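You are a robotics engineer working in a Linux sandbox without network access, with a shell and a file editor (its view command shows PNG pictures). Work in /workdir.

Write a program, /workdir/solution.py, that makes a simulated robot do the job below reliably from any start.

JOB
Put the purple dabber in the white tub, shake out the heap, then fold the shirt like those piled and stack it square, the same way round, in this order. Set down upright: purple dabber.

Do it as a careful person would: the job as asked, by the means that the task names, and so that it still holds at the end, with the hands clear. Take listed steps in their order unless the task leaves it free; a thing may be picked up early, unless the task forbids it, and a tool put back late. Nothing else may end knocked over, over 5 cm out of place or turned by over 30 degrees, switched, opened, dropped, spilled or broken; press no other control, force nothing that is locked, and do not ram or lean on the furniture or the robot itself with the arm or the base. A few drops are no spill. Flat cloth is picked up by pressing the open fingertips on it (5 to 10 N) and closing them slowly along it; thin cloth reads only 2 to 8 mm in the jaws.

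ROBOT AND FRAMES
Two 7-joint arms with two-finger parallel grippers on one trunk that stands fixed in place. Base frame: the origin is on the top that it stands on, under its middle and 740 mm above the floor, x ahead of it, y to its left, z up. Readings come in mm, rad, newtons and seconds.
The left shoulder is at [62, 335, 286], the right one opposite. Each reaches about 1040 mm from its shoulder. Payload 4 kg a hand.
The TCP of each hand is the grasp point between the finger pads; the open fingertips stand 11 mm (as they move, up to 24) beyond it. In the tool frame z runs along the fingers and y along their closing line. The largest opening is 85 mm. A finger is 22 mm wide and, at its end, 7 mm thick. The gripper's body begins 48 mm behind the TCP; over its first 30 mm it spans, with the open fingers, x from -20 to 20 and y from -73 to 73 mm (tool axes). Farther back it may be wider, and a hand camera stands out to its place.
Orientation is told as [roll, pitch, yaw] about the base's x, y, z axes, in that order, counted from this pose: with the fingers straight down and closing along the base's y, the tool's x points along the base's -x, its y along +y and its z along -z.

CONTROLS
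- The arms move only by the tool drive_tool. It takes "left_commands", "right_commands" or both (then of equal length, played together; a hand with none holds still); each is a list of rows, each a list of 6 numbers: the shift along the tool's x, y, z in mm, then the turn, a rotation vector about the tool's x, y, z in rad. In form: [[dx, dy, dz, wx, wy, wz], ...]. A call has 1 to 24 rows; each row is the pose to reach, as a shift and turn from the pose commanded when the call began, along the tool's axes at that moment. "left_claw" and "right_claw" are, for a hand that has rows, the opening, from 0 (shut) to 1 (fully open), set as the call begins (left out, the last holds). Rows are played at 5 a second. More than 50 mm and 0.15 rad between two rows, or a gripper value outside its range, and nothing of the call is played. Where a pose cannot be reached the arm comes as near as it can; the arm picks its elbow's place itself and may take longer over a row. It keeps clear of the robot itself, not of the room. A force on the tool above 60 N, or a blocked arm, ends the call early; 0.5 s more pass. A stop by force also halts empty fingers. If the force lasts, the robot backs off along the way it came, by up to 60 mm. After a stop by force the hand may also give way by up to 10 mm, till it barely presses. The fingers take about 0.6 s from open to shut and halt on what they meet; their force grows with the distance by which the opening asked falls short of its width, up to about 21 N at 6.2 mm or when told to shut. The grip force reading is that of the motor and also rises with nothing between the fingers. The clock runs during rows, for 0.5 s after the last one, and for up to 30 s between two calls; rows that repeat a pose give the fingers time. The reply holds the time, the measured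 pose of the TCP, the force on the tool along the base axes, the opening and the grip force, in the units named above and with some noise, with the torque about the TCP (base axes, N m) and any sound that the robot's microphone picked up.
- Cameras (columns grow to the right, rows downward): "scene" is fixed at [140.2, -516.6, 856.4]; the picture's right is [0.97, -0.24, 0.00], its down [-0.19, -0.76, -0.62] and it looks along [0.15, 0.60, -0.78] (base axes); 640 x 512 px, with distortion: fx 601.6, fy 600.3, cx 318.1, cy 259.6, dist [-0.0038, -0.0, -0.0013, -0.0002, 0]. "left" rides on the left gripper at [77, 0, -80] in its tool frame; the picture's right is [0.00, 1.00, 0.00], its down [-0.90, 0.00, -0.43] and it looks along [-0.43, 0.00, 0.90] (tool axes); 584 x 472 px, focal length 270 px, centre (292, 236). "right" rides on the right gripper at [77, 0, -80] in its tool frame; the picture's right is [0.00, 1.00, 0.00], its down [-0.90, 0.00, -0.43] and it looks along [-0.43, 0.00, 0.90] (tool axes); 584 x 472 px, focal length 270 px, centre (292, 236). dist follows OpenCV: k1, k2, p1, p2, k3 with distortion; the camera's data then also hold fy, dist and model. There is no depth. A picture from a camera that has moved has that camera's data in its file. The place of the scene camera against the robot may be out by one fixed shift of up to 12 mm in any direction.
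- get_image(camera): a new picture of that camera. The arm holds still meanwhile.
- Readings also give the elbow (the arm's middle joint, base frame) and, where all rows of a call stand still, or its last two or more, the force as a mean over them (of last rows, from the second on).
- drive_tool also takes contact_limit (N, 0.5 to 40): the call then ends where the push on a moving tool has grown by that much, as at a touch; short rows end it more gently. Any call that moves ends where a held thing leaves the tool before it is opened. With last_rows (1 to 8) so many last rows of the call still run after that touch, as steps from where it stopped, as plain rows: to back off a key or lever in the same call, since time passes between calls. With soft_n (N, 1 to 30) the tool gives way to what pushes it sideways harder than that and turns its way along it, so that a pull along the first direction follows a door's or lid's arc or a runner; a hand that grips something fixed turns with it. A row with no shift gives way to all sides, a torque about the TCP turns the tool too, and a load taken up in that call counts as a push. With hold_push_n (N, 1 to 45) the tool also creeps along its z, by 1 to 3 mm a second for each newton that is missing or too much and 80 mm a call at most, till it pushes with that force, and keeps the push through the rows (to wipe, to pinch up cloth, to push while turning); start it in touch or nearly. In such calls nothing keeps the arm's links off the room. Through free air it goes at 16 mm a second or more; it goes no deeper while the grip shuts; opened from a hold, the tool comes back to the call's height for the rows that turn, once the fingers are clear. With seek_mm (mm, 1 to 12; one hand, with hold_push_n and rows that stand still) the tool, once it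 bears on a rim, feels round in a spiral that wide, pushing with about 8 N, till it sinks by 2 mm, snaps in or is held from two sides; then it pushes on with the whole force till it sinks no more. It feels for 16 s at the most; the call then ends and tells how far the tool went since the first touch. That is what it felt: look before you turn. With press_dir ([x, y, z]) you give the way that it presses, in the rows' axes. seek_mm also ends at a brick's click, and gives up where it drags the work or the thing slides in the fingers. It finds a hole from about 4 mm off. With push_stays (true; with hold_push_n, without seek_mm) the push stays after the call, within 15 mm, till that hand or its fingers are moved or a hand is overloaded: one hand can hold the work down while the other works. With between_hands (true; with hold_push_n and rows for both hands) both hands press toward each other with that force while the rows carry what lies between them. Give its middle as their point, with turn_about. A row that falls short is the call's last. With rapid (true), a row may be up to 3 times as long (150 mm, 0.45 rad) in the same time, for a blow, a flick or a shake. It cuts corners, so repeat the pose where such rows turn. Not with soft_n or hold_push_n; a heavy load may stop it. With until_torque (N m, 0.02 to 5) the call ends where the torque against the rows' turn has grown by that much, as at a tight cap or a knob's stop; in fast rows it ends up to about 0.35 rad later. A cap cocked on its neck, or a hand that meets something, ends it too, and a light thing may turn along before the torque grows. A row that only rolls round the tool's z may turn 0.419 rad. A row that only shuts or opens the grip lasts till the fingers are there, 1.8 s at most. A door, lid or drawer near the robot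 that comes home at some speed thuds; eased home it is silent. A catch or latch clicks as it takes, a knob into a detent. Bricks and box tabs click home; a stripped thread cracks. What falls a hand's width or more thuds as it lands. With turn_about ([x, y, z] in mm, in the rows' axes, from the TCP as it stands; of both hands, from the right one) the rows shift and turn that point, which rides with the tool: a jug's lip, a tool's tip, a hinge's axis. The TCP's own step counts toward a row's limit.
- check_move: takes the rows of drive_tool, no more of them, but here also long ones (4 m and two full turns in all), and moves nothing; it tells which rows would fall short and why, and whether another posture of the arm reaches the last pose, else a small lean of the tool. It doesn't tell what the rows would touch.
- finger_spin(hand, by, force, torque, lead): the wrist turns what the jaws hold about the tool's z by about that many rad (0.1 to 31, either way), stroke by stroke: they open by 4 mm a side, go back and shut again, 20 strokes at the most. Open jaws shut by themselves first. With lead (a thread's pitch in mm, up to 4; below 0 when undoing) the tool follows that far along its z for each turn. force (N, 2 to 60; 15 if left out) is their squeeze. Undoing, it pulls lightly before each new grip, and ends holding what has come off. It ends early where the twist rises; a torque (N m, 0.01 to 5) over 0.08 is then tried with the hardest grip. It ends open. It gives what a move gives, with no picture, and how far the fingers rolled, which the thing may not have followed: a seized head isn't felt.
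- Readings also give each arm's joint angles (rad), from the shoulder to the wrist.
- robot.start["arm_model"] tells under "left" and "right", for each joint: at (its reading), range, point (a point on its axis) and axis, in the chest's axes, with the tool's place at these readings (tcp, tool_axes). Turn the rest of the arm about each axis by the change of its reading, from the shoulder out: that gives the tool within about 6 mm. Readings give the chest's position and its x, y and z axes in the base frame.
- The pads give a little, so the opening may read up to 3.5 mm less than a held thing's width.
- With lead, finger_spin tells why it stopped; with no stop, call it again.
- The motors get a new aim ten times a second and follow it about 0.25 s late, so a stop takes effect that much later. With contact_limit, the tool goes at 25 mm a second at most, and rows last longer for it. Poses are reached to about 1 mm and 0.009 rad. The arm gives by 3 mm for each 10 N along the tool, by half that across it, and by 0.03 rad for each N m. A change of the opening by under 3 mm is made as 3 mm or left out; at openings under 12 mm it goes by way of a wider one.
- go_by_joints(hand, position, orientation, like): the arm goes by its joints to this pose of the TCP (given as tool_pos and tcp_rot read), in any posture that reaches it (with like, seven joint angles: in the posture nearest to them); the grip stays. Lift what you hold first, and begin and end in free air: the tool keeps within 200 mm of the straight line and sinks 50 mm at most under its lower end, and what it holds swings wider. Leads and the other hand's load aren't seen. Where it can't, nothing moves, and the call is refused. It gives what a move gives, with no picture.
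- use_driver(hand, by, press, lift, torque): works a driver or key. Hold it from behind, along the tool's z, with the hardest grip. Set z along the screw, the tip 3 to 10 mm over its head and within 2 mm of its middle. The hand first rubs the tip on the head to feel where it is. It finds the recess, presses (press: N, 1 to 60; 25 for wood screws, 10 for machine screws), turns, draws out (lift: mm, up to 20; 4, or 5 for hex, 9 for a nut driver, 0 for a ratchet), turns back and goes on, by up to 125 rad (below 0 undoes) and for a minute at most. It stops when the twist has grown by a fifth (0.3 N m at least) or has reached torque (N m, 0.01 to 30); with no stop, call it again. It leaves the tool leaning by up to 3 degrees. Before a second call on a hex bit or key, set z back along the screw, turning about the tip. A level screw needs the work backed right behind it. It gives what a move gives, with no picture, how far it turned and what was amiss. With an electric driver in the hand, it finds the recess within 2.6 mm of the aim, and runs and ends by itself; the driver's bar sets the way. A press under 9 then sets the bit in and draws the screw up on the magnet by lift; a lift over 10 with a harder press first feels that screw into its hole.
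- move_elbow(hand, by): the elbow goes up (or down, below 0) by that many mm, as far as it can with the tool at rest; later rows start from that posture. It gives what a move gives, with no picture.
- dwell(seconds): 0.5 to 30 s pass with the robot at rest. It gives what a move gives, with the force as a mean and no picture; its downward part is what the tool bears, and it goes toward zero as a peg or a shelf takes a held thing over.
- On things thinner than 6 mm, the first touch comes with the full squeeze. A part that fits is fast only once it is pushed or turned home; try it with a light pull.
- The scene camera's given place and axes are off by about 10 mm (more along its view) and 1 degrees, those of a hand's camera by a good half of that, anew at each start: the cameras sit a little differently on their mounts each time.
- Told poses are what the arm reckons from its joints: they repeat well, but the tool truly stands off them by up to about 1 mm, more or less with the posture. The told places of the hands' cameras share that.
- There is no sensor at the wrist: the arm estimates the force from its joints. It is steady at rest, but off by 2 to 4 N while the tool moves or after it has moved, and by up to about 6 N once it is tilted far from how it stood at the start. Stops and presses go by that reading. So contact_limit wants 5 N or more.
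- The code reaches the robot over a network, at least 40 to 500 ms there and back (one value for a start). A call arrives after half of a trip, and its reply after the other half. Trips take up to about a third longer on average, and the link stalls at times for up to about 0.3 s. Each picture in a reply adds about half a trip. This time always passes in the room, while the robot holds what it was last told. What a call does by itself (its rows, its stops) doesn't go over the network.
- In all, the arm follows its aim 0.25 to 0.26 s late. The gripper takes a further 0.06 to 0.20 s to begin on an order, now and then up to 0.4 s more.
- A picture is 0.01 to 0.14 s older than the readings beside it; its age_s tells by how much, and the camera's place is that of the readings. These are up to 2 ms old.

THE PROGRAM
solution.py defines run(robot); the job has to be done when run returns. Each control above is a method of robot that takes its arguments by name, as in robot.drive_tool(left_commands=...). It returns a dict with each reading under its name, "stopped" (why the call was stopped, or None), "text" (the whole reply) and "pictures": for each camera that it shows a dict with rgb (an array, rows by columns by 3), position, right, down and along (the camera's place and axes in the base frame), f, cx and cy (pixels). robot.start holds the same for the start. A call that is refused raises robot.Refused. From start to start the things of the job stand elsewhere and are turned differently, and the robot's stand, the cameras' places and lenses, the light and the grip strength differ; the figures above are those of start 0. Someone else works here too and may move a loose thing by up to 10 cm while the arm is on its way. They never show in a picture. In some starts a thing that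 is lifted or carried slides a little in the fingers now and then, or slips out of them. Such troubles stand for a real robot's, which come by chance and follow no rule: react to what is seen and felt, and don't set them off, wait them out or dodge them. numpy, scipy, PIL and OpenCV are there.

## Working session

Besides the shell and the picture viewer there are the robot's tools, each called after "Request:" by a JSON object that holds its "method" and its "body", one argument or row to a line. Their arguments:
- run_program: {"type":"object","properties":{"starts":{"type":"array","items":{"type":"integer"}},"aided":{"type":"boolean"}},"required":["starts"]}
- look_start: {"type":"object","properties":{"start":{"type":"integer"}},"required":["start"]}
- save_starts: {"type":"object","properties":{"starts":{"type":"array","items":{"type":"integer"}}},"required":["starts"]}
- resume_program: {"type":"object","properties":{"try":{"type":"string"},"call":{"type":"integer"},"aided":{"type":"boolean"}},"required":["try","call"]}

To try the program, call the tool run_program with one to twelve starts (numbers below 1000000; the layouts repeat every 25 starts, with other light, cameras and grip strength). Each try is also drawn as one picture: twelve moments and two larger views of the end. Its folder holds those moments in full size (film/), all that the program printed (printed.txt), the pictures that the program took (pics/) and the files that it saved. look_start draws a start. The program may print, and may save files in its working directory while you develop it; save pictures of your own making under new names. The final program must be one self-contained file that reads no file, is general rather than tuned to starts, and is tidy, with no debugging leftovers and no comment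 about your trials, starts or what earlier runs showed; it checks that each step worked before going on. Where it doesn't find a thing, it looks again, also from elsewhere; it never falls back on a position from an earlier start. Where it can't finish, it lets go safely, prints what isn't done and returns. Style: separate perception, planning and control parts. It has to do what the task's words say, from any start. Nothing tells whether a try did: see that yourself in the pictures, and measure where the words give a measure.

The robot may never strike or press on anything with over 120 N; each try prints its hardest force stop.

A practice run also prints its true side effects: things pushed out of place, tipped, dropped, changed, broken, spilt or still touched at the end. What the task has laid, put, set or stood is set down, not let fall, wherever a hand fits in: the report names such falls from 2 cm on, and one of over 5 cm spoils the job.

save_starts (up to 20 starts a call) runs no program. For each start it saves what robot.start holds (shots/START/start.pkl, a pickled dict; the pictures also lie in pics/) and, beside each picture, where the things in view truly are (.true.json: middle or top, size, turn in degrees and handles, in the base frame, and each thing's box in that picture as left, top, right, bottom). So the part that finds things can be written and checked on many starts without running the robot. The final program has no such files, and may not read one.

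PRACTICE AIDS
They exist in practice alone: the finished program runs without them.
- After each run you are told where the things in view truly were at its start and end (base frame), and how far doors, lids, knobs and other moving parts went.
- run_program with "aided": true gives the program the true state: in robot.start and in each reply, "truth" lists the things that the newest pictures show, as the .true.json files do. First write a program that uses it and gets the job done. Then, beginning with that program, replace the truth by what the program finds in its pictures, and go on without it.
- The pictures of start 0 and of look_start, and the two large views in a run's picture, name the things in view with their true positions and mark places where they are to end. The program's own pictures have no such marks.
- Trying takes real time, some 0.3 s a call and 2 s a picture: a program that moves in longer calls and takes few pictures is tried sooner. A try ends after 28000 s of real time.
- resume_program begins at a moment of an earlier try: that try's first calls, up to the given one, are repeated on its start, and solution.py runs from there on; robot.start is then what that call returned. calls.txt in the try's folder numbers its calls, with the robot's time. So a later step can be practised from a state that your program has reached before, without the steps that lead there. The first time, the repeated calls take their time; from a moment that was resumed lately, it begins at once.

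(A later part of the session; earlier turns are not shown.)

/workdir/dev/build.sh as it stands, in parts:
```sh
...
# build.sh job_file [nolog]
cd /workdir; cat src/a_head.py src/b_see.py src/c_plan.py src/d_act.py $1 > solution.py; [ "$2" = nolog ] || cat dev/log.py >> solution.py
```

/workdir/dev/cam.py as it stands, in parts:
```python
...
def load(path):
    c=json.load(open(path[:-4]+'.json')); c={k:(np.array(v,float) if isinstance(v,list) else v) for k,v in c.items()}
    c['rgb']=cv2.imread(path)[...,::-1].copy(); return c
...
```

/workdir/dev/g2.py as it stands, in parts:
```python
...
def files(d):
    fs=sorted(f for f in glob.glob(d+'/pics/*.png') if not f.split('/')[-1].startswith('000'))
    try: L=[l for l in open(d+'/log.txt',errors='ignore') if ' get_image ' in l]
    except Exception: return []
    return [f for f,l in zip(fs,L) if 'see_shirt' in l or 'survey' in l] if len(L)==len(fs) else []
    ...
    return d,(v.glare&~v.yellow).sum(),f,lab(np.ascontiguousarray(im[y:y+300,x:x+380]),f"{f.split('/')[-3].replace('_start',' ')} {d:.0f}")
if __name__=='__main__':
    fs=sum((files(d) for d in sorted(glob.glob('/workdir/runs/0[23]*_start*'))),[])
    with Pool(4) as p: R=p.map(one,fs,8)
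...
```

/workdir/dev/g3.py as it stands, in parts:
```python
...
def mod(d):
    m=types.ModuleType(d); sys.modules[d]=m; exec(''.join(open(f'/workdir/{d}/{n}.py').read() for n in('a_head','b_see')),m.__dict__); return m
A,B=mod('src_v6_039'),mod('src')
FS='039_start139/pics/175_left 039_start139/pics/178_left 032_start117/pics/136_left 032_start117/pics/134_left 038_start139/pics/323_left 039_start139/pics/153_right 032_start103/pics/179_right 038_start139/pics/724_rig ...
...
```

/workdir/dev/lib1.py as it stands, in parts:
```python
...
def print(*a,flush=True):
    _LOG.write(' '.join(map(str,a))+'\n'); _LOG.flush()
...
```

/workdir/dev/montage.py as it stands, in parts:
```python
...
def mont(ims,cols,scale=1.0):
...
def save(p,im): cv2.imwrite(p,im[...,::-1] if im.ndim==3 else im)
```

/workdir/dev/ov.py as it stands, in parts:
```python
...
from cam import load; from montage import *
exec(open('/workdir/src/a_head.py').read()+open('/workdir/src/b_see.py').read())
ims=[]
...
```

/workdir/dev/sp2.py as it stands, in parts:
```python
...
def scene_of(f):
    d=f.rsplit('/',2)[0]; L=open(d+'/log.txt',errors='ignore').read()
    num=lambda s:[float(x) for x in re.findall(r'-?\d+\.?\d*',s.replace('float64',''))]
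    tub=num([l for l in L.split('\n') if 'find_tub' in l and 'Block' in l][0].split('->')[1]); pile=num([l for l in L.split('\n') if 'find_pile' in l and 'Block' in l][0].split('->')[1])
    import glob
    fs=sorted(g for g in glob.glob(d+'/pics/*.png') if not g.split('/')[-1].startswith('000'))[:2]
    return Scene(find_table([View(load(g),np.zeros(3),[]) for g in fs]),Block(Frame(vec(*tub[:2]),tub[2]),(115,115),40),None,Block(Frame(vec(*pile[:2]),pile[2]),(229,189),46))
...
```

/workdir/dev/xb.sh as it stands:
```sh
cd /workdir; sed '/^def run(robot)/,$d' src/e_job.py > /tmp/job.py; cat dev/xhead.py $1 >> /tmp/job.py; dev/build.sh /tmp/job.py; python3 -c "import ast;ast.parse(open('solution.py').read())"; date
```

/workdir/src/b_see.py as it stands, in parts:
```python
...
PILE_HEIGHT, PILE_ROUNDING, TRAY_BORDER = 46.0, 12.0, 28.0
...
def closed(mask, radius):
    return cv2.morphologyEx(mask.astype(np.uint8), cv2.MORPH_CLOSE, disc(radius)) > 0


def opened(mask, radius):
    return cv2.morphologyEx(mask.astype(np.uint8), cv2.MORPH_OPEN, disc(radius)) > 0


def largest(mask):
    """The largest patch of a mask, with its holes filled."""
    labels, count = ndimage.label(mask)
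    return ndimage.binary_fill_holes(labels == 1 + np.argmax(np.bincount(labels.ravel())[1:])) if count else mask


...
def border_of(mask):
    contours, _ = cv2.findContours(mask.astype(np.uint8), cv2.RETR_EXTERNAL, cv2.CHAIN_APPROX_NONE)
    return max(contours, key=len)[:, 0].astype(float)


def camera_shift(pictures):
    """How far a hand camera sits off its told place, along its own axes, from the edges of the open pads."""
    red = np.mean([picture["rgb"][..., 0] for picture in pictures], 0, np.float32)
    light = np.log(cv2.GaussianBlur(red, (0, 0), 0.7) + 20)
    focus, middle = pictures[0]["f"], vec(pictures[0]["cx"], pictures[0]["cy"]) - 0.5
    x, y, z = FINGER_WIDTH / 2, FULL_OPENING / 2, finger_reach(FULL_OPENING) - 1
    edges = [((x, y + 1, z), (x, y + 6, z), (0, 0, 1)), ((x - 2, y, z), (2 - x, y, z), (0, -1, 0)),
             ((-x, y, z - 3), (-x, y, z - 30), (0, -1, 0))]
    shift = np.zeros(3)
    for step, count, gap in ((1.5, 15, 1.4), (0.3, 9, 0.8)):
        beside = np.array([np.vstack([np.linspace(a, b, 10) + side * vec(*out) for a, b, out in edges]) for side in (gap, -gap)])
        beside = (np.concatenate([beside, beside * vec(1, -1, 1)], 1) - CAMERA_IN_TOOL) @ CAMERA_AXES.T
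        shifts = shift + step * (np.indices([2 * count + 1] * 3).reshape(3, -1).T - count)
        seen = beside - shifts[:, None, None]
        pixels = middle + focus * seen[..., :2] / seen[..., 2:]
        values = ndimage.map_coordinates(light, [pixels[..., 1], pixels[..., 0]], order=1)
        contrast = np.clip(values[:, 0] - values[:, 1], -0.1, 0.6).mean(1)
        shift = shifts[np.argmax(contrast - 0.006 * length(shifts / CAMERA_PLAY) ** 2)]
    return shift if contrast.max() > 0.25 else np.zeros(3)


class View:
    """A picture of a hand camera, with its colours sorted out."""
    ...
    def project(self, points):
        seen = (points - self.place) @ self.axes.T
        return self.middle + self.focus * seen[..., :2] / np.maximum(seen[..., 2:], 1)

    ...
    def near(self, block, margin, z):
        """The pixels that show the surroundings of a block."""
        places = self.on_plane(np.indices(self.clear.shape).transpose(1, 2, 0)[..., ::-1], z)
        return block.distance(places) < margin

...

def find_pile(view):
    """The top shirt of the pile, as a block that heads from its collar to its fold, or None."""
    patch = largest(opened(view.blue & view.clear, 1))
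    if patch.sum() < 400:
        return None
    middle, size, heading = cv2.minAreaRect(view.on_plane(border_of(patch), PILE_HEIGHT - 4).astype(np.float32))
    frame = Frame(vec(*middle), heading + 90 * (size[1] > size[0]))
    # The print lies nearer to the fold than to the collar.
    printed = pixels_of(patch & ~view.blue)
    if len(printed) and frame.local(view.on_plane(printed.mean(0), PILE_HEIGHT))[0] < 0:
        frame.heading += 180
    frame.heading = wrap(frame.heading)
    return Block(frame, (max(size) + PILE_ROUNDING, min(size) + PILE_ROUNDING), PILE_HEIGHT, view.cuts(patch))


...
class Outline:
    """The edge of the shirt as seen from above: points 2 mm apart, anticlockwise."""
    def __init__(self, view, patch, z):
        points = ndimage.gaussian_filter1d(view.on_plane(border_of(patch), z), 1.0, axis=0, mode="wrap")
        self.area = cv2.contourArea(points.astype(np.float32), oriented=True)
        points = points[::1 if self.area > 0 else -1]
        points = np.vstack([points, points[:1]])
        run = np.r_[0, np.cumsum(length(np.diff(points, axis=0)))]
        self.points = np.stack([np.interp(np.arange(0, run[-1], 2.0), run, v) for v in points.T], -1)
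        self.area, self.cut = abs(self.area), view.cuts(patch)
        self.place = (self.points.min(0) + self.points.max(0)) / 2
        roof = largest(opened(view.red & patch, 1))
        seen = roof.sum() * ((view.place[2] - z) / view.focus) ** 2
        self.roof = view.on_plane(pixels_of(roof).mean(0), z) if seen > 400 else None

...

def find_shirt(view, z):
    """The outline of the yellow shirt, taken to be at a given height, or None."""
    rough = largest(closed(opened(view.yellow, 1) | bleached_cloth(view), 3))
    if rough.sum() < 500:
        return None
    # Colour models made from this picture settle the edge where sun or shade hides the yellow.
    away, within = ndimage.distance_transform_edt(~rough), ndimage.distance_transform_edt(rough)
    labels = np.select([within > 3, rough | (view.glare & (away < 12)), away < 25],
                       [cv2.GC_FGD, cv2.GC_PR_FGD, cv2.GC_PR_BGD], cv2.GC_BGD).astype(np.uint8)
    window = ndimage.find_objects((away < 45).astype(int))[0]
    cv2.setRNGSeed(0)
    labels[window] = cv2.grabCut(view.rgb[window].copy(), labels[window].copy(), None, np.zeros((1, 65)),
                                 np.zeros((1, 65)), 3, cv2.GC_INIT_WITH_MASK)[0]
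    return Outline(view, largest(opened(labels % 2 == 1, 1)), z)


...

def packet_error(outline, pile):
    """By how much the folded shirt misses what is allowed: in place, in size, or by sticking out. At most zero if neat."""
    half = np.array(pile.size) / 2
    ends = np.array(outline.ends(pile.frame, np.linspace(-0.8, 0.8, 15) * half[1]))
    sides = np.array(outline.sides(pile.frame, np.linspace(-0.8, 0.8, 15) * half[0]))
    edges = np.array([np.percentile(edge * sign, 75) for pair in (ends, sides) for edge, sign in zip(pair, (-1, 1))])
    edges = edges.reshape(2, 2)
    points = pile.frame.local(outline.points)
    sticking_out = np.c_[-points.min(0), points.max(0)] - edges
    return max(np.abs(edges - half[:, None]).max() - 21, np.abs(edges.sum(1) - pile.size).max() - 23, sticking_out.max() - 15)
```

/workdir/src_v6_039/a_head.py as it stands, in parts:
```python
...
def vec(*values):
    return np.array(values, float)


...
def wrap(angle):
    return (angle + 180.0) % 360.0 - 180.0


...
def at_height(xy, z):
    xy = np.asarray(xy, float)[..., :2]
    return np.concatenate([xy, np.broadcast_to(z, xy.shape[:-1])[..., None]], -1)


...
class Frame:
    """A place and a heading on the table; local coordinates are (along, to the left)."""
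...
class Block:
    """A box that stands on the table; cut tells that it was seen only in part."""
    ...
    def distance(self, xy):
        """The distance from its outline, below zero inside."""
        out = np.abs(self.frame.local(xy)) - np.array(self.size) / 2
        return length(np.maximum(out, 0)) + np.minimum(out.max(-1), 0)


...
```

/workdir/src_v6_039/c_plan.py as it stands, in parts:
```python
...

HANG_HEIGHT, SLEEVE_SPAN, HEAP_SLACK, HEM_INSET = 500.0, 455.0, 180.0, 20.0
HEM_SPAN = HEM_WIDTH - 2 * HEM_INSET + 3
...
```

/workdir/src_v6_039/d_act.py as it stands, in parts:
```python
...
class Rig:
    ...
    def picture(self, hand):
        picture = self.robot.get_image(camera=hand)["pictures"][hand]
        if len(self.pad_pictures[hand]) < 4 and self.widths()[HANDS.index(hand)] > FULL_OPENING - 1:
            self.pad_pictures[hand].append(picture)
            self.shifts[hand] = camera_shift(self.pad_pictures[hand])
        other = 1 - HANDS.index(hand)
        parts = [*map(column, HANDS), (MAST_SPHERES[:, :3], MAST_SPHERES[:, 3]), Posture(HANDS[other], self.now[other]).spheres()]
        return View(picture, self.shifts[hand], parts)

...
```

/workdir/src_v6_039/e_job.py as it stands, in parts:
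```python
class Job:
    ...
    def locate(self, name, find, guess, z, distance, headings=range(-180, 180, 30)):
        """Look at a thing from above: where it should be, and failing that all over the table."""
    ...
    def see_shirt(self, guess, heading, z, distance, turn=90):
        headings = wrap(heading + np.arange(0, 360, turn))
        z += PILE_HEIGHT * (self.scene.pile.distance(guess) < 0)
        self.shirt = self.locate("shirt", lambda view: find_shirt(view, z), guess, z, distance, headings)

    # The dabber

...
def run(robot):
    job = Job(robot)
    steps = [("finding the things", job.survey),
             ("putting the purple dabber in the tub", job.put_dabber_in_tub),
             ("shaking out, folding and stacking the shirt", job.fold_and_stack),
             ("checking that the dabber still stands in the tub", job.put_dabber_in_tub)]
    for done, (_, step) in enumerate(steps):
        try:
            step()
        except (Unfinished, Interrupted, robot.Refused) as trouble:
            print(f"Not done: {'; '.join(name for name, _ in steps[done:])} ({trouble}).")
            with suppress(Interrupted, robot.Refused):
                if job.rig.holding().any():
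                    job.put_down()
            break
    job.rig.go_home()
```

View /workdir/viz/s.png

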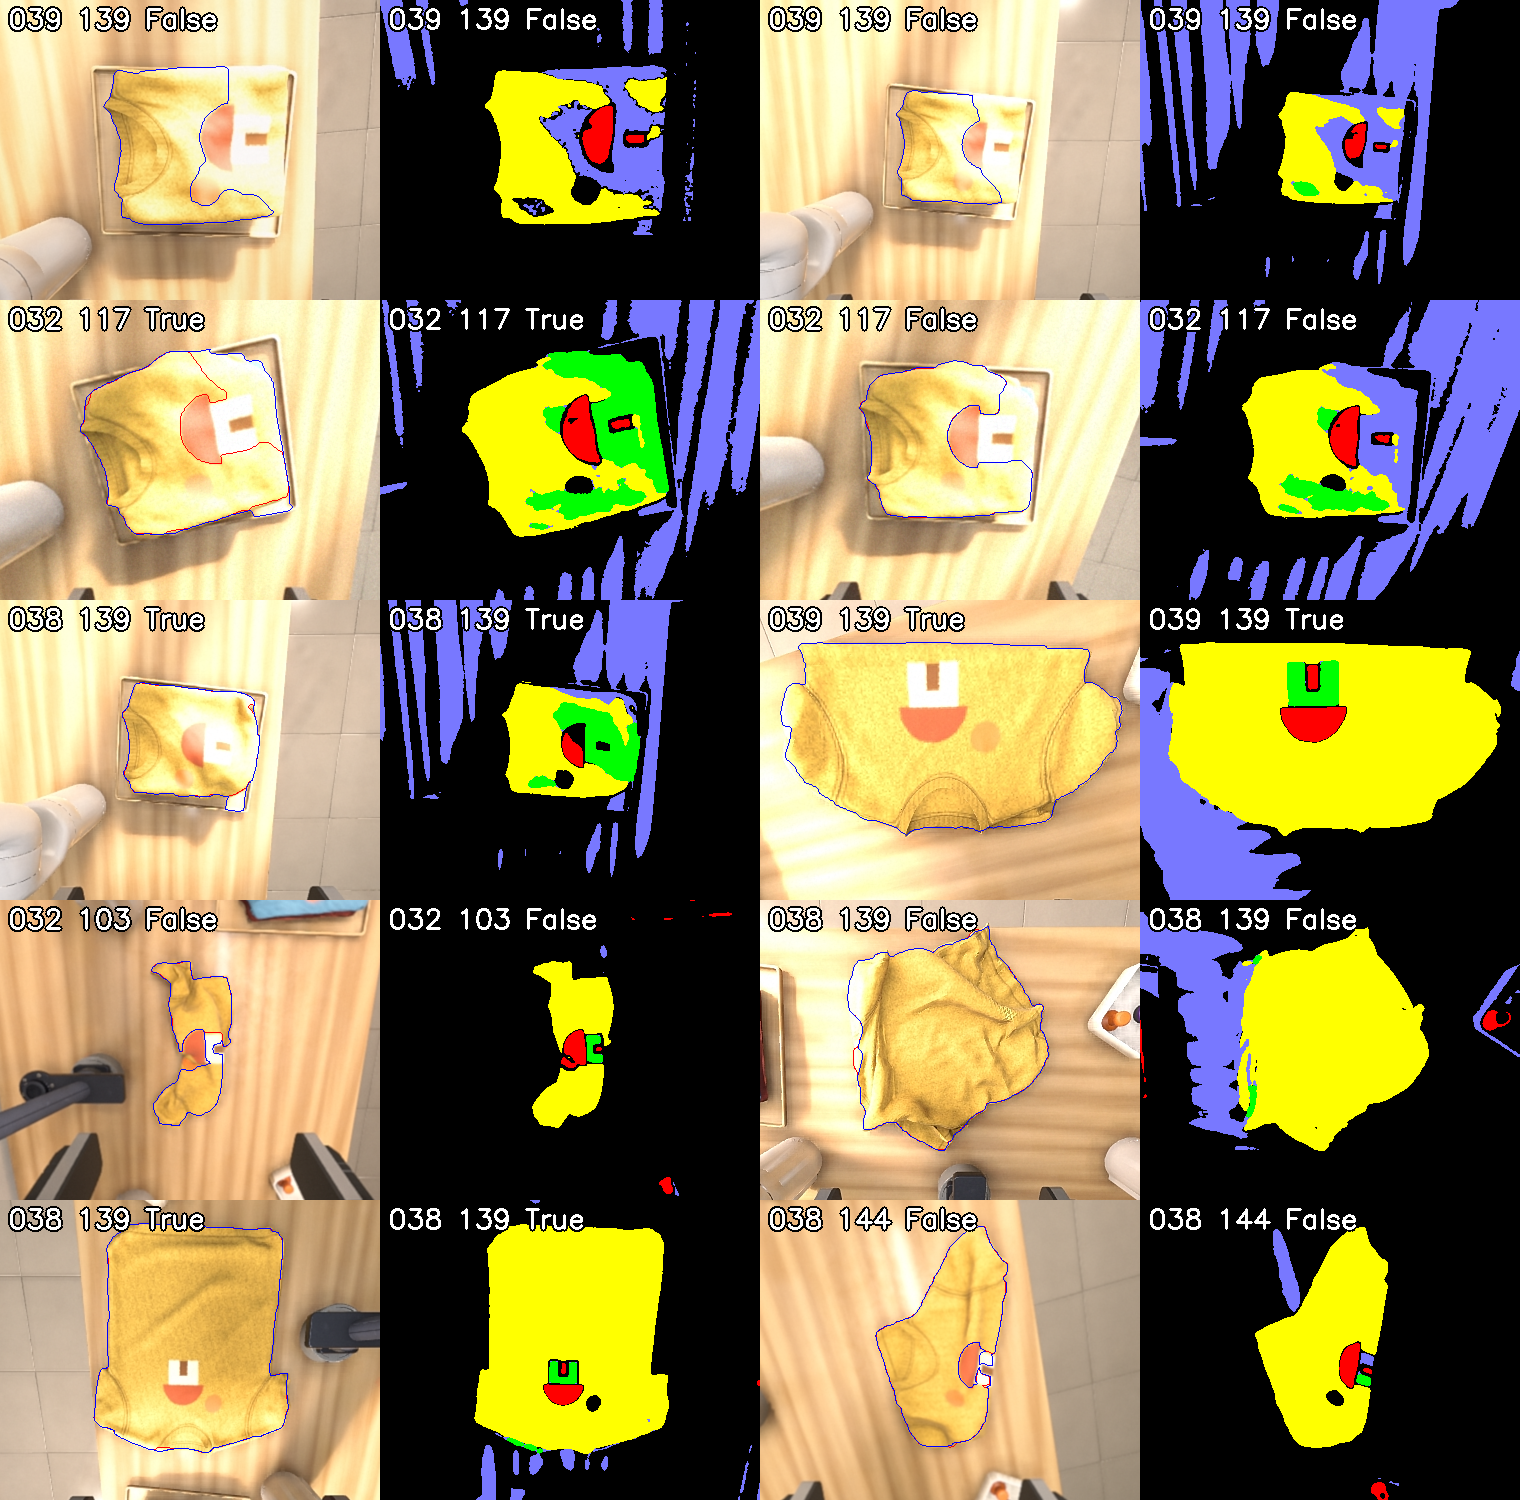

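```bash
cd /workdir && cp src_v6_039/b_see.py src/b_see.py && python3 - <<'E'
p='src/b_see.py'; s=open(p).read()
s=s.replace('''def find_shirt(view, z):
    """The outline of the yellow shirt, taken to be at a given height, or None."""
''','''def find_shirt(view, z, support=None):
    """The outline of the yellow shirt, taken to be at a given height, or None.

    If it lies on a block, what the sun has bleached is taken for shirt over that block and nowhere else.
    """
''')
s=s.replace('''    return Outline(view, largest(opened(labels % 2 == 1, 1)), z)
''','''    patch = labels % 2 == 1
    if support:
        over = view.near(support, 0, z) & ~view.blue
        patch = closed(np.where(view.glare & ~view.yellow, over, patch | over & (view.yellow | view.red)), 2)
    return Outline(view, largest(opened(patch, 2 if support else 1)), z)
''')
s=s.replace('''        roof = largest(opened(view.red & patch, 1))
''','''        hull = cv2.fillConvexPoly(np.zeros(patch.shape, np.uint8), cv2.convexHull(np.int32(border_of(patch))), 1)
        roof = largest(opened(view.red & (hull > 0), 1))
''')
open(p,'w').write(s)
E
cd dev; cat > g4.py <<'E'
import glob,sys,re,numpy as np,cv2,types
from cam import load; from montage import *
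from multiprocessing import Pool
def mod(d):
    m=types.ModuleType(d); sys.modules[d]=m; exec(''.join(open(f'/workdir/{d}/{n}.py').read() for n in('a_head','b_see')),m.__dict__); return m
A,B=mod('src_v6_039'),mod('src')
def items(d):
    fs=sorted(f for f in glob.glob(d+'/pics/*.png') if not f.split('/')[-1].startswith('000'))
    try: L=open(d+'/log.txt',errors='ignore').read().split('\n')
    except Exception: return []
    n=-1; out=[]; pile=None; shift={}; pend=None
    for l in L:
        if ' get_image ' in l: n+=1; hand='left' if "'left'" in l else 'right'
        if 'camera_shift' in l and '->' in l: shift[hand]=np.array([float(x) for x in re.findall(r'-?\d+\.?\d*',l.split('->')[1])][:3])
        if 'find_pile' in l and 'Block' in l: pile=[float(x) for x in re.findall(r'-?\d+\.?\d*',l.split('->')[1])]
        if l.startswith('packet_error') and pile and n<len(fs): out.append((fs[n],pile,shift.get(hand,np.zeros(3)),float(l.split()[1])))
    return out
def one(it):
    f,pl,sh,logged=it; p=load(f); v=B.View(p,sh,[]); pile=B.Block(B.Frame(B.vec(*pl[:2]),pl[2]),tuple(pl[3:5]),46)
    a,b=A.find_shirt(A.View(p,sh,[]),61),B.find_shirt(v,61,pile)
    ea,eb=A.packet_error(a,pile),B.packet_error(b,pile)
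    im=v.rgb.copy()
    for o,c in((a,(255,0,0)),(b,(0,0,255))): cv2.polylines(im,[np.int32(v.project(B.at_height(o.points,61)))],True,c,1)
    c=v.project(B.at_height(b.place,61)).astype(int); x=int(np.clip(c[0]-150,0,284)); y=int(np.clip(c[1]-130,0,212))
    name=f.split('/')[-3].replace('_start',' ')
    return abs(ea-eb),f'{name} logged {logged:.0f} old {ea:.0f} {a.roof is not None} new {eb:.0f} {b.roof is not None}',lab(np.ascontiguousarray(im[y:y+260,x:x+300]),f"{name} {ea:.0f} {eb:.0f}"),ea,eb
if __name__=='__main__':
    its=sum((items(d) for d in sorted(glob.glob('/workdir/runs/0[23]*_start*'))),[])
    with Pool(4) as p: R=p.map(one,its)
    R.sort(key=lambda r:-r[0]); print(len(R),'pass old',sum(r[3]<=0 for r in R),'new',sum(r[4]<=0 for r in R))
    for r in R[:16]: print(r[1])
    print('rejected now:',[r[1] for r in R if r[4]>0])
    save('/workdir/viz/s.png',mont([r[2] for r in R[:8]]+[r[2] for r in R[8:] if r[4]>-3][:10],6))
E
time timeout 560 python3 g4.py
```

```text
Traceback (most recent call last):
  File "/workdir/dev/g4.py", line 28, in <module>
    its=sum((items(d) for d in sorted(glob.glob('/workdir/runs/0[23]*_start*'))),[])
  File "/workdir/dev/g4.py", line 28, in <genexpr>
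    its=sum((items(d) for d in sorted(glob.glob('/workdir/runs/0[23]*_start*'))),[])
             ~~~~~^^^
  File "/workdir/dev/g4.py", line 15, in items
    if 'find_pile' in l and 'Block' in l: pile=[float(x) for x in re.findall(r'-?\d+\.?\d*',l.split('->')[1])]
                                                                                            ~~~~~~~~~~~~~^^^
IndexError: list index out of range

real	0m0.822s
user	0m0.954s
sys	0m0.056s
```

View /workdir/viz/s.png

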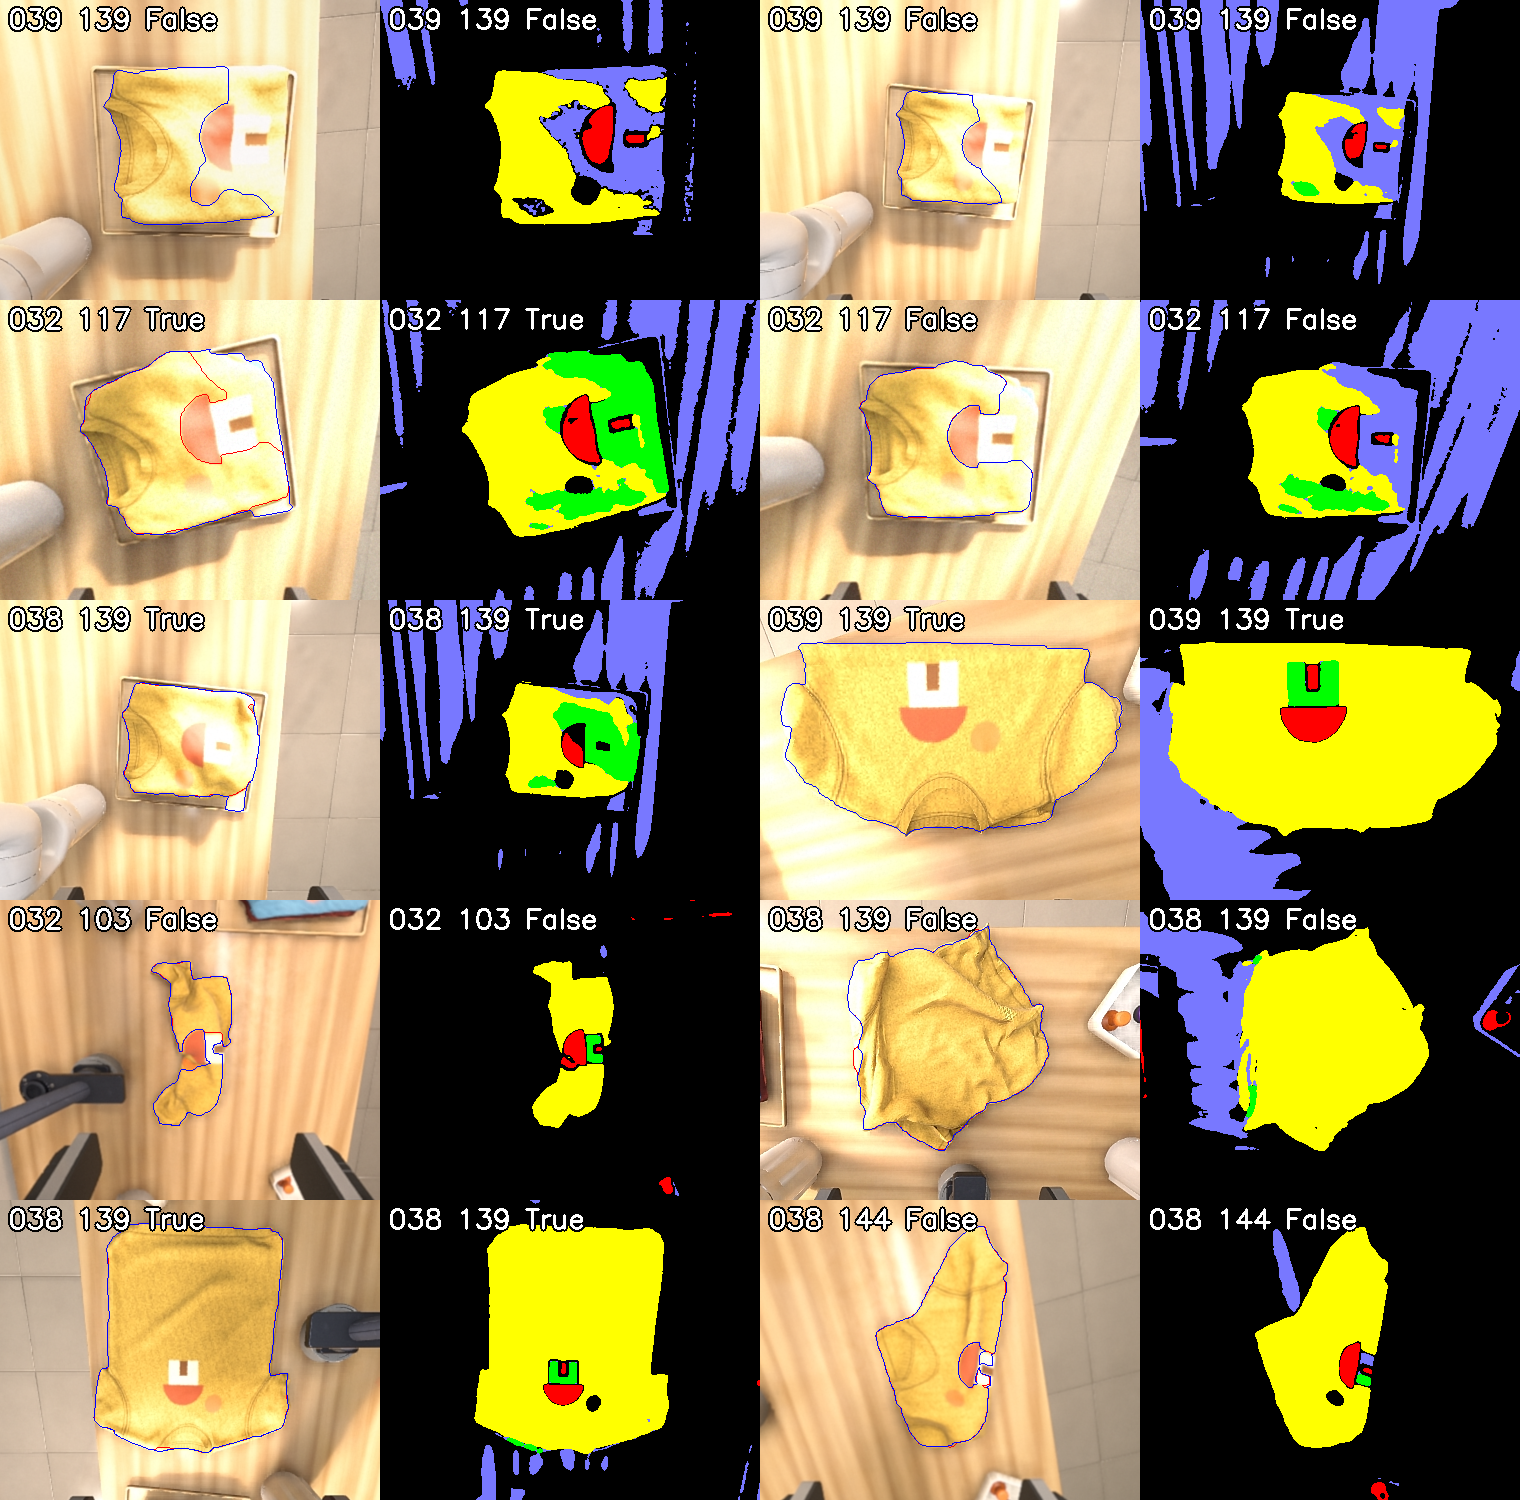

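```bash
cd /workdir/dev && sed -i "s/if 'find_pile' in l and 'Block' in l:/if 'find_pile' in l and 'Block' in l and '->' in l:/" g4.py && time timeout 560 python3 g4.py
```

```text
66 pass old 61 new 63
039 139 logged 49 old 49 False new -7 True
038 139 logged 12 old 12 False new -7 True
032 105 logged -2 old -2 True new -9 True
032 101 logged -3 old -3 True new -7 True
036 168 logged -3 old -2 True new -7 True
031 104 logged -7 old -8 True new -5 True
031 116 logged -7 old -7 True new -9 True
032 117 logged -9 old -9 True new -11 True
031 114 logged -7 old -8 True new -9 True
036 163 logged -8 old -8 True new -9 True
039 141 logged -8 old -8 True new -9 True
031 112 logged -6 old -7 True new -8 True
032 108 logged -5 old -5 True new -6 True
031 110 logged -5 old -6 True new -7 True
030 7 logged -8 old -8 True new -9 True
032 100 logged -11 old -11 True new -10 True
rejected now: ['030 13 logged 11 old 10 True new 10 True', '036 162 logged 7 old 6 True new 6 True', '038 138 logged 1 old 1 True new 1 True']
real	0m16.825s
user	0m30.991s
sys	0m1.186s
```

View /workdir/viz/s.png

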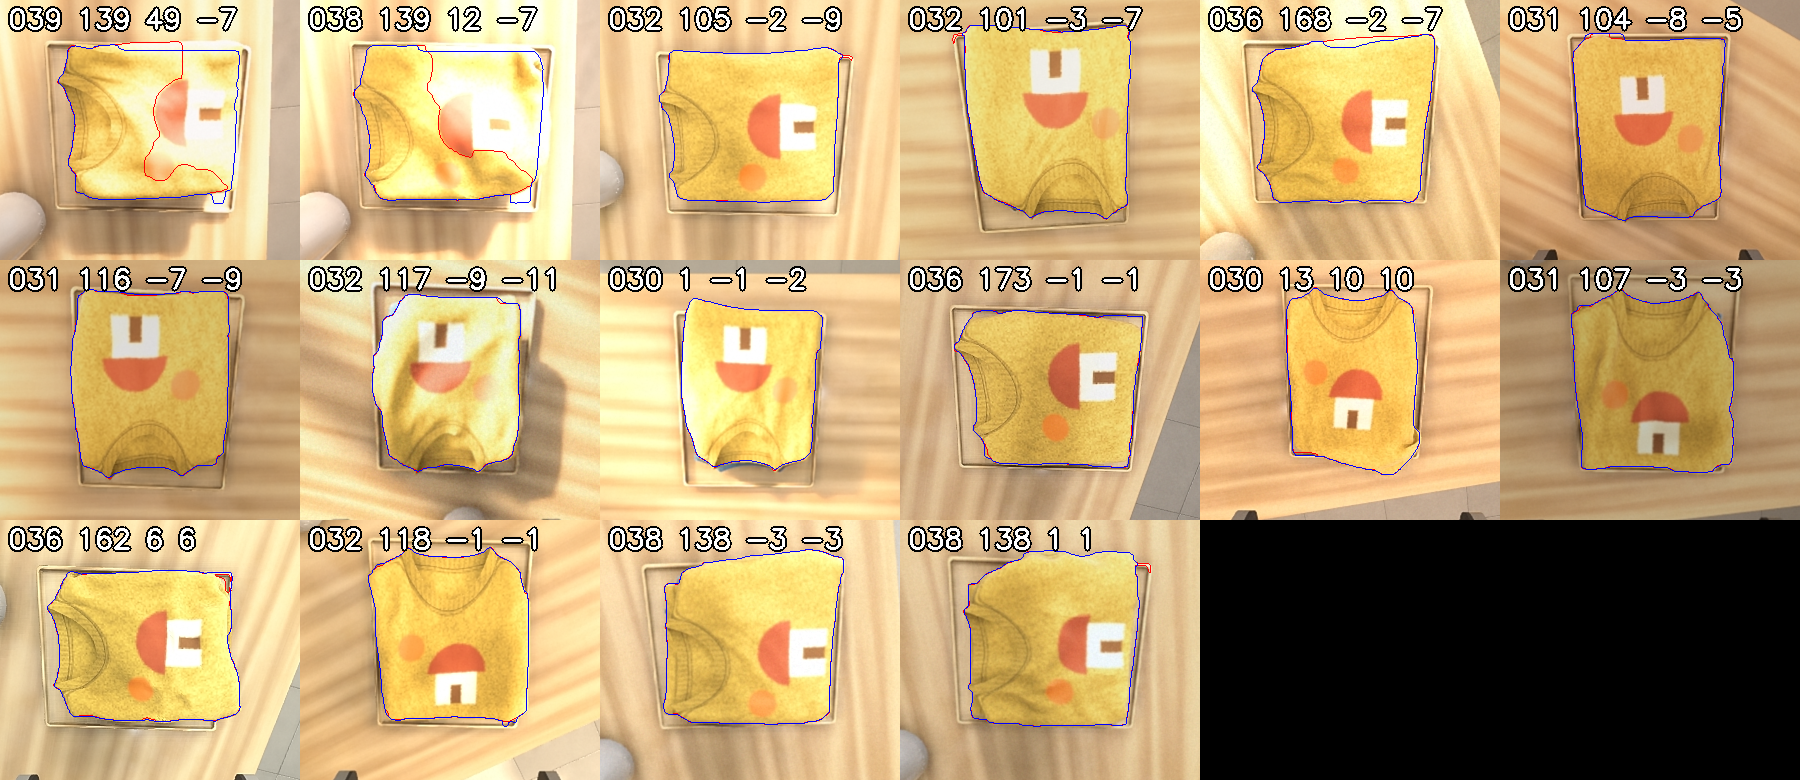

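```bash
cd /workdir && python3 - <<'E'
p='src/e_job.py'; s=open(p).read()
s=s.replace('''        headings = wrap(heading + np.arange(0, 360, turn))
        z += PILE_HEIGHT * (self.scene.pile.distance(guess) < 0)
        self.shirt = self.locate("shirt", lambda view: find_shirt(view, z), guess, z, distance, headings)
''','''        headings = wrap(heading + np.arange(0, 360, turn))
        support = self.scene.pile if self.scene.pile.distance(guess) < 0 else None
        z += support.top if support else 0
        self.shirt = self.locate("shirt", lambda view: find_shirt(view, z, support), guess, z, distance, headings)
''')
open(p,'w').write(s)
E
cd dev; cat > g5.py <<'E'
import glob,re,numpy as np
pat=re.compile(r'#(\d+) (\S+) t=.*?L\(([^)]*)\) w([\d.]+) F\(([^)]*)\).*?R\(([^)]*)\) w([\d.]+) F\(([^)]*)\)')
for d in sorted(glob.glob('/workdir/runs/03[0-9]_start*')):
    seq=[]; started=False
    for l in open(d+'/log.txt',errors='ignore'):
        m=pat.match(l)
        if not m: continue
        who=m[2]
        if 'stretch' in who: started=True
        elif started: break
        if started and 'raise' not in who:
            L,FL,R,FR=(np.array(m[i].split(),float) for i in (3,5,6,8)); u=(L-R)[:2]; sp=np.linalg.norm(u)
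            seq.append((sp,(FR-FL)[:2]@u/sp/2,m[4],m[7],'left the tool' in l,who.split('<')[0]))
    if seq:
        s=[x for x in seq if x[5]=='stretch']
        print(d.split('/')[-1].replace('_start',' '),'w',seq[0][2],seq[0][3],'|',' '.join(f'{x[0]:.0f}:{x[1]:.1f}' for x in s[-5:]),'| end w',seq[-1][2],seq[-1][3],'SLIP in '+seq[-1][5] if any(x[4] for x in seq) else '')
E
python3 g5.py
```

```text
030 1 w 5.6 4.8 |  | end w 5.6 4.8 
030 13 w 4.4 4.8 |  | end w 4.4 4.8 
030 16 w 4.4 4.0 |  | end w 4.0 4.0 
030 2 w 4.4 4.8 |  | end w 4.4 4.8 
030 5 w 4.4 3.6 |  | end w 4.4 3.6 
030 7 w 3.6 4.3 |  | end w 3.6 4.3 
031 104 w 2.4 6.0 |  | end w 2.4 4.8 
031 107 w 4.5 6.0 |  | end w 4.5 6.3 
031 109 w 3.2 3.9 |  | end w 3.2 3.9 
031 110 w 4.0 5.6 |  | end w 3.5 5.6 
031 112 w 4.3 4.8 |  | end w 4.1 4.8 
031 113 w 4.8 4.1 |  | end w 4.4 4.1 
031 114 w 3.6 6.4 |  | end w 3.6 6.8 
031 116 w 3.3 5.9 |  | end w 2.9 5.5 
031 120 w 4.0 4.8 |  | end w 4.0 4.8 
031 121 w 3.2 6.0 |  | end w 3.2 4.4 
031 122 w 4.0 4.7 |  | end w 4.0 4.7 
031 123 w 3.5 4.7 |  | end w 3.5 4.7 
032 100 w 4.0 6.4 |  | end w 4.0 5.2 
032 101 w 4.4 5.1 |  | end w 4.1 5.4 
032 102 w 4.3 7.1 |  | end w 3.2 7.1 
032 103 w 4.4 6.3 |  | end w 4.1 6.7 
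032 105 w 5.3 4.1 |  | end w 5.3 4.1 
032 106 w 6.1 4.4 |  | end w 0.0 4.4 SLIP in stretch_and_shake
032 108 w 4.8 4.3 |  | end w 3.1 4.3 
032 111 w 3.0 4.9 |  | end w 3.0 4.9 
032 117 w 4.0 5.6 |  | end w 4.0 6.0 
032 118 w 4.4 4.4 |  | end w 4.0 4.4 
032 119 w 4.3 5.5 |  | end w 4.1 5.5 
036 162 w 4.8 4.3 | 403:0.5 416:1.3 428:1.3 440:1.9 451:3.0 | end w 4.3 4.3 
036 163 w 5.2 5.6 | 404:1.1 417:0.4 429:1.3 440:2.0 453:4.2 | end w 5.2 5.6 
036 164 w 4.3 6.1 | 399:-1.0 411:0.0 425:2.0 436:3.0 448:3.5 | end w 4.3 6.1 
036 165 w 5.7 4.6 | 405:1.2 416:0.3 428:0.8 441:2.6 453:3.9 | end w 5.7 4.6 
036 166 w 3.5 4.5 | 396:1.7 408:2.2 422:1.7 434:2.7 447:3.8 | end w 3.2 4.5 
036 167 w 3.4 5.3 | 396:1.8 409:1.0 421:1.6 434:2.1 447:4.0 | end w 3.4 5.3 
036 168 w 5.1 5.1 | 406:0.2 417:1.6 431:1.6 443:1.2 455:3.6 | end w 3.5 5.1 
036 169 w 4.0 6.0 | 406:0.9 420:0.2 433:1.8 445:1.5 457:3.0 | end w 4.0 6.4 
036 170 w 3.0 4.2 | 404:1.1 416:1.5 428:1.8 440:2.9 451:4.8 | end w 3.0 4.2 
036 171 w 3.6 5.0 | 404:1.2 416:1.0 429:1.6 441:2.8 454:3.2 | end w 3.3 5.0 
036 173 w 3.3 6.3 | 390:1.1 403:2.0 414:2.4 428:2.4 439:3.2 | end w 2.6 5.3 
036 174 w 3.5 6.1 | 406:0.8 418:1.5 431:1.0 443:2.3 455:2.2 | end w 3.2 6.1 
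038 123 w 4.7 4.3 | 406:2.8 418:1.0 431:2.9 443:2.3 456:4.7 | end w 4.7 4.3 
038 135 w 4.8 4.1 | 411:-0.6 423:-1.0 432:0.6 444:1.8 454:2.8 | end w 4.8 4.1 
038 137 w 3.6 5.0 | 406:0.8 418:0.4 430:1.5 442:1.9 455:3.3 | end w 3.6 5.0 
038 138 w 4.4 4.8 | 404:-0.7 415:0.7 428:1.0 441:1.8 450:2.9 | end w 4.1 4.8 
038 139 w 3.1 4.3 | 391:0.0 403:0.0 415:1.0 428:1.5 439:3.5 | end w 3.1 4.3 
038 141 w 4.3 4.3 | 406:-0.5 419:0.6 431:-0.1 443:0.7 454:2.7 | end w 4.3 4.3 
038 142 w 4.8 4.8 | 386:1.7 397:1.7 409:1.2 423:1.6 435:3.2 | end w 4.8 4.8 
038 144 w 4.3 6.5 | 407:-0.1 421:0.5 434:1.0 446:2.4 459:3.4 | end w 4.3 6.7 
038 149 w 3.5 4.5 | 404:2.1 416:2.2 430:1.9 443:2.9 455:3.5 | end w 3.5 2.8 
039 137 w 5.3 5.0 | 405:1.0 417:1.0 430:1.6 442:2.5 453:3.2 | end w 5.3 5.0 
039 138 w 4.4 4.4 | 403:-0.4 414:-0.2 428:1.8 439:1.8 451:2.9 | end w 4.4 4.1 
039 139 w 4.1 5.5 | 403:0.0 416:0.5 428:1.0 441:1.5 451:3.0 | end w 4.1 5.5 
039 141 w 4.8 4.1 | 410:0.7 423:0.6 436:1.3 447:1.9 456:2.7 | end w 4.8 4.1 
039 144 w 4.3 6.0 | 407:0.5 420:1.9 433:1.9 447:2.4 460:0.4 | end w 0.0 5.5 SLIP in stretch
039 149 w 4.5 4.8 | 393:1.2 407:1.7 419:1.9 432:2.5 443:3.0 | end w 4.5 4.8 
```

```bash
cd /workdir && python3 - <<'E'
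p='src/b_see.py'; s=open(p).read()
s=s.replace('''    patch = labels % 2 == 1
    if support:
        over = view.near(support, 0, z) & ~view.blue
        patch = closed(np.where(view.glare & ~view.yellow, over, patch | over & (view.yellow | view.red)), 2)
    return Outline(view, largest(opened(patch, 2 if support else 1)), z)
''','''    patch = opened(labels % 2 == 1, 1)
    if support:
        over = view.near(support, 0, z) & ~view.blue
        patch = np.where(view.glare & ~view.yellow, over, patch | (over & (view.yellow | view.red)))
        patch = opened(closed(patch, 2), 2)
    return Outline(view, largest(patch), z) if patch.any() else None
''')
open(p,'w').write(s)
p='src/c_plan.py'; s=open(p).read()
s=s.replace('500.0, 455.0, 180.0, 20.0','500.0, 448.0, 180.0, 20.0')
open(p,'w').write(s)
p='src/e_job.py'; s=open(p).read()
s=s.replace('''        except (Unfinished, Interrupted, robot.Refused) as trouble:
            print(''','''        except Exception as trouble:  # Whatever stops the job, the hands must not be left holding anything.
            print(''')
open(p,'w').write(s)
E
bash dev/build.sh src/e_job.py nolog; cp solution.py dev/sol.py; cd dev; timeout 300 python3 g4.py | (head -4; tail -1); cd ..
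python3 - <<'E'
import ast,re,collections
src=open('/workdir/solution.py').read(); t=ast.parse(src)
names=collections.Counter(re.findall(r'[A-Za-z_]\w*',src))
defs=[n.name for n in ast.walk(t) if isinstance(n,(ast.FunctionDef,ast.ClassDef))]
for n in t.body:
    if isinstance(n,ast.Assign): defs+=[x.id for tg in n.targets for x in ast.walk(tg) if isinstance(x,ast.Name)]
    if isinstance(n,(ast.Import,ast.ImportFrom)): defs+=[a.asname or a.name for a in n.names]
print('unused',[d for d in defs if names[d]<2])
for f in ast.walk(t):
    if isinstance(f,ast.FunctionDef):
        st={x.id for x in ast.walk(f) if isinstance(x,ast.Name) and isinstance(x.ctx,ast.Store)}|{a.arg for a in f.args.args}
        ld={x.id for x in ast.walk(f) if isinstance(x,ast.Name) and isinstance(x.ctx,ast.Load)}
        if st-ld-{'_','self'}: print(f.name,st-ld-{'_','self'})
attrs=collections.Counter(x.attr for x in ast.walk(t) if isinstance(x,ast.Attribute) and isinstance(x.ctx,ast.Load))
print('attrs never read',{x.attr for x in ast.walk(t) if isinstance(x,ast.Attribute) and isinstance(x.ctx,ast.Store) and not attrs[x.attr]})
L=src.split('\n'); print(len(L),'lines; over 120:',sum(len(l)>120 for l in L),'max',max(map(len,L)))
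print([l for l in L if re.search(r'open\(|log\(|truth|print\(|trial|debug',l)])
E
awk 'length>130{print FILENAME": "FNR": "length}' src/*.py
```

```text
66 pass old 61 new 63
039 139 logged 49 old 49 False new -7 True
038 139 logged 12 old 12 False new -7 True
032 105 logged -2 old -2 True new -9 True
unused []
attrs never read set()
1624 lines; over 120: 39 max 142
['    light = np.log(cv2.GaussianBlur(red, (0, 0), 0.7) + 20)', '            print(f"Not done: {\'; \'.join(name for name, _ in steps[done:])} ({trouble}).")']
src/c_plan.py: 41: 134
src/c_plan.py: 177: 134
src/c_plan.py: 216: 134
src/c_plan.py: 225: 142
src/c_plan.py: 247: 141
src/c_plan.py: 388: 132
src/c_plan.py: 502: 136
src/e_job.py: 212: 135
```

```bash
cd /workdir && cp solution.py /tmp/before.py && awk 'length>120{print FILENAME":"FNR": "$0}' src/*.py
```

```text
src/a_head.py:169:         """Centres and radii of spheres that cover the arm from the upper arm on; they grow toward the elbow, which strays."""
src/a_head.py:174:         return np.concatenate([hand, fore, upper], -2), np.r_[HAND_SPHERES[:, 3], np.linspace(52, 75, 5), np.linspace(80, 54, 7)]
src/b_see.py:56:         beside = np.array([np.vstack([np.linspace(a, b, 10) + side * vec(*out) for a, b, out in edges]) for side in (gap, -gap)])
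src/b_see.py:79:         warm = (red > green) & (green > blue + 28) & (green > 120) & (green < 245) & (red - green < 1.1 * (green - blue))
src/b_see.py:198:         rings = [view.project(middle + axis * (z - DABBER_HEIGHT / 2) + radius * circle) for z, radius in DABBER_PROFILE]
src/b_see.py:346:     half = np.vstack([np.linspace(a, b, int(length(np.subtract(b, a)) / 15)) for a, b in zip(SHIRT_SHAPE, SHIRT_SHAPE[1:])])
src/b_see.py:392:     """By how much the folded shirt misses what is allowed: in place, in size, or by sticking out. At most zero if neat."""
src/b_see.py:400:     return max(np.abs(edges - half[:, None]).max() - 21, np.abs(edges.sum(1) - pile.size).max() - 23, sticking_out.max() - 15)
src/c_plan.py:30:         return self.pile and Block(self.pile.frame, tuple(side + 2 * TRAY_BORDER for side in self.pile.size), self.pile.top)
src/c_plan.py:41:     apart = np.minimum.reduce([sphere_gap(*spheres), sphere_gap(spheres[0], column("right")), sphere_gap(spheres[1], column("left"))])
src/c_plan.py:47:             room = np.minimum(room, np.hypot(np.maximum(block.distance(body), 0), np.maximum(body[..., 2] - block.top, 0)))
src/c_plan.py:49:                    4 * (np.abs(posture.roll) - WRIST_ROLL), -body_gap(posture.hand, centres, radii), (size - room).max(-1),
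src/c_plan.py:148:         choices = [(heading + turns, slant) for heading in headings for turns in (-360, 0, 360) for slant in range(-15, 46, 5)]
src/c_plan.py:149:         poses = np.array([pose((0, 0), 0, heading, slant * toward - SIGHT_ANGLE * unit(heading)) for heading, slant in choices])
src/c_plan.py:177:     room = np.min([-3 - block.distance(tips) if inside and block is scene.tub else block.distance(tips) for block in scene.blocks], 0)
src/c_plan.py:184:     costs = vec(*[transfer.cost + crowding(transfer, scene) for transfer in transfers]) + ((puts[:, 3] - takes[:, 3]) / 90) ** 2
src/c_plan.py:188:         for poses in (takes, lifted(takes, TRAVEL_HEIGHT), lifted((takes + puts) / 2, 60), lifted(puts, TRAVEL_HEIGHT), puts):
src/c_plan.py:216:     grips = [(to_knob, aside, 0, KNOB_OPENING) for aside in range(-15, 16, 5)] + [(-12, 0, 0, KNOB_OPENING), (0, 0, 90, ENDS_OPENING)]
src/c_plan.py:220:             transfers.append(Transfer(pose(Frame(dabber.place, dabber.lying).world((along, aside)), floor + 2, heading + turn),
src/c_plan.py:221:                                       pose(goal + along * unit(dabber.lying + swing), 2, heading + turn + swing), opening, cost))
src/c_plan.py:225:                                       pose(goal, KNOB_HEIGHT - low, heading + swing, (lean - 90 - LYING_DROOP) * unit(dabber.lying + swing))))
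src/c_plan.py:247: HALF_LAY = [(a, t * half) for a, half in ((0, 165), (60, 165), (120, 200), (180, 200), (225, 150), (250, 70)) for t in (-1, -0.5, 0, 0.5, 1)]
src/c_plan.py:338:     """Frames at which a footprint lies clear of everything and the worked places are in easy reach, with their costs."""
src/c_plan.py:388:         return abs(length(pair[0].place - pair[1].place) - 340) + 150 * sum(corner.angle > 122 for corner in pair) + 50 * tried ** 2
src/c_plan.py:400:     pinches = [corner_pinch(Corner(outline.points[np.argmax(outline.points @ unit(way))], way, 90), scene) for way in directions]
src/c_plan.py:449:                bar((2 * start[:2] + lay[0][:2]) / 3, HANG_HEIGHT - 40, start[3], spans[1]), short_lay(place, spans[2])[0]]
src/c_plan.py:471:         way = [start, *[bar(start[:2] + back * inward, z, start[3], span) for back, z in ((30, 60), (170, HANG_HEIGHT))], lay[0]]
src/c_plan.py:502:     """Lift the flat shirt by its waist, so that it hangs folded, and lay it, turned toward the pile, with its lower half underneath."""
src/c_plan.py:513:     return cheapest(free_places(scene, HALF_LAY, range(-180, 180, 15), [(0, -135), (0, 135), (238, -135), (238, 135)]), plan)
src/c_plan.py:525:         pinches = [Pinch(half.world((along, side * pile.size[1] / 2)), half.heading + 90) for along in (20, 162)][::side]
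src/c_plan.py:528:         lift = [bar(start[:2] + out * unit(start[3]), z, start[3], span) for out, z in ((-10, 25), (-200, 220), (-170, 360))]
src/c_plan.py:529:         drape = [bar(goal + out * unit(facing), pile.top + z, facing + side * skew, span, lean) for out, z, skew, lean in (
src/c_plan.py:530:             (-67, 315, 5, 0), (-121, 262, 5, 0), (-156, 225, 5, 0), (-216, 175, 5, 0), (-168, 150, 3, 0), (-125, 115, 0, 5),
src/d_act.py:27:                    Rotation.from_euler("xyz", self.readings[hand + "_tcp_rot"]).as_matrix() @ TOOL_AT_ZERO) for hand in HANDS]
src/d_act.py:73:             astray = np.degrees(np.abs(vec(*Posture(hand, self.now[k]).joints()) - self.readings[hand + "_joint angles"]))
src/d_act.py:145:         parts = [*map(column, HANDS), (MAST_SPHERES[:, :3], MAST_SPHERES[:, 3]), Posture(HANDS[other], self.now[other]).spheres()]
src/e_job.py:210:             hem = find_hem(shirt, lay and lay.heading) or (not hem_tries and not spread and find_loose_hem(shirt, self.released))
src/e_job.py:212:             if hem and hem_tries < 2 and not shows_back and all(pinch_height(pinch, scene) is not None for pinch in hem_pinches(*hem)):
src/e_job.py:217:                 pinches = spread and shoulder_pinches(shirt, spread, scene) or corner_pinches(shirt, self.released, scene)
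```

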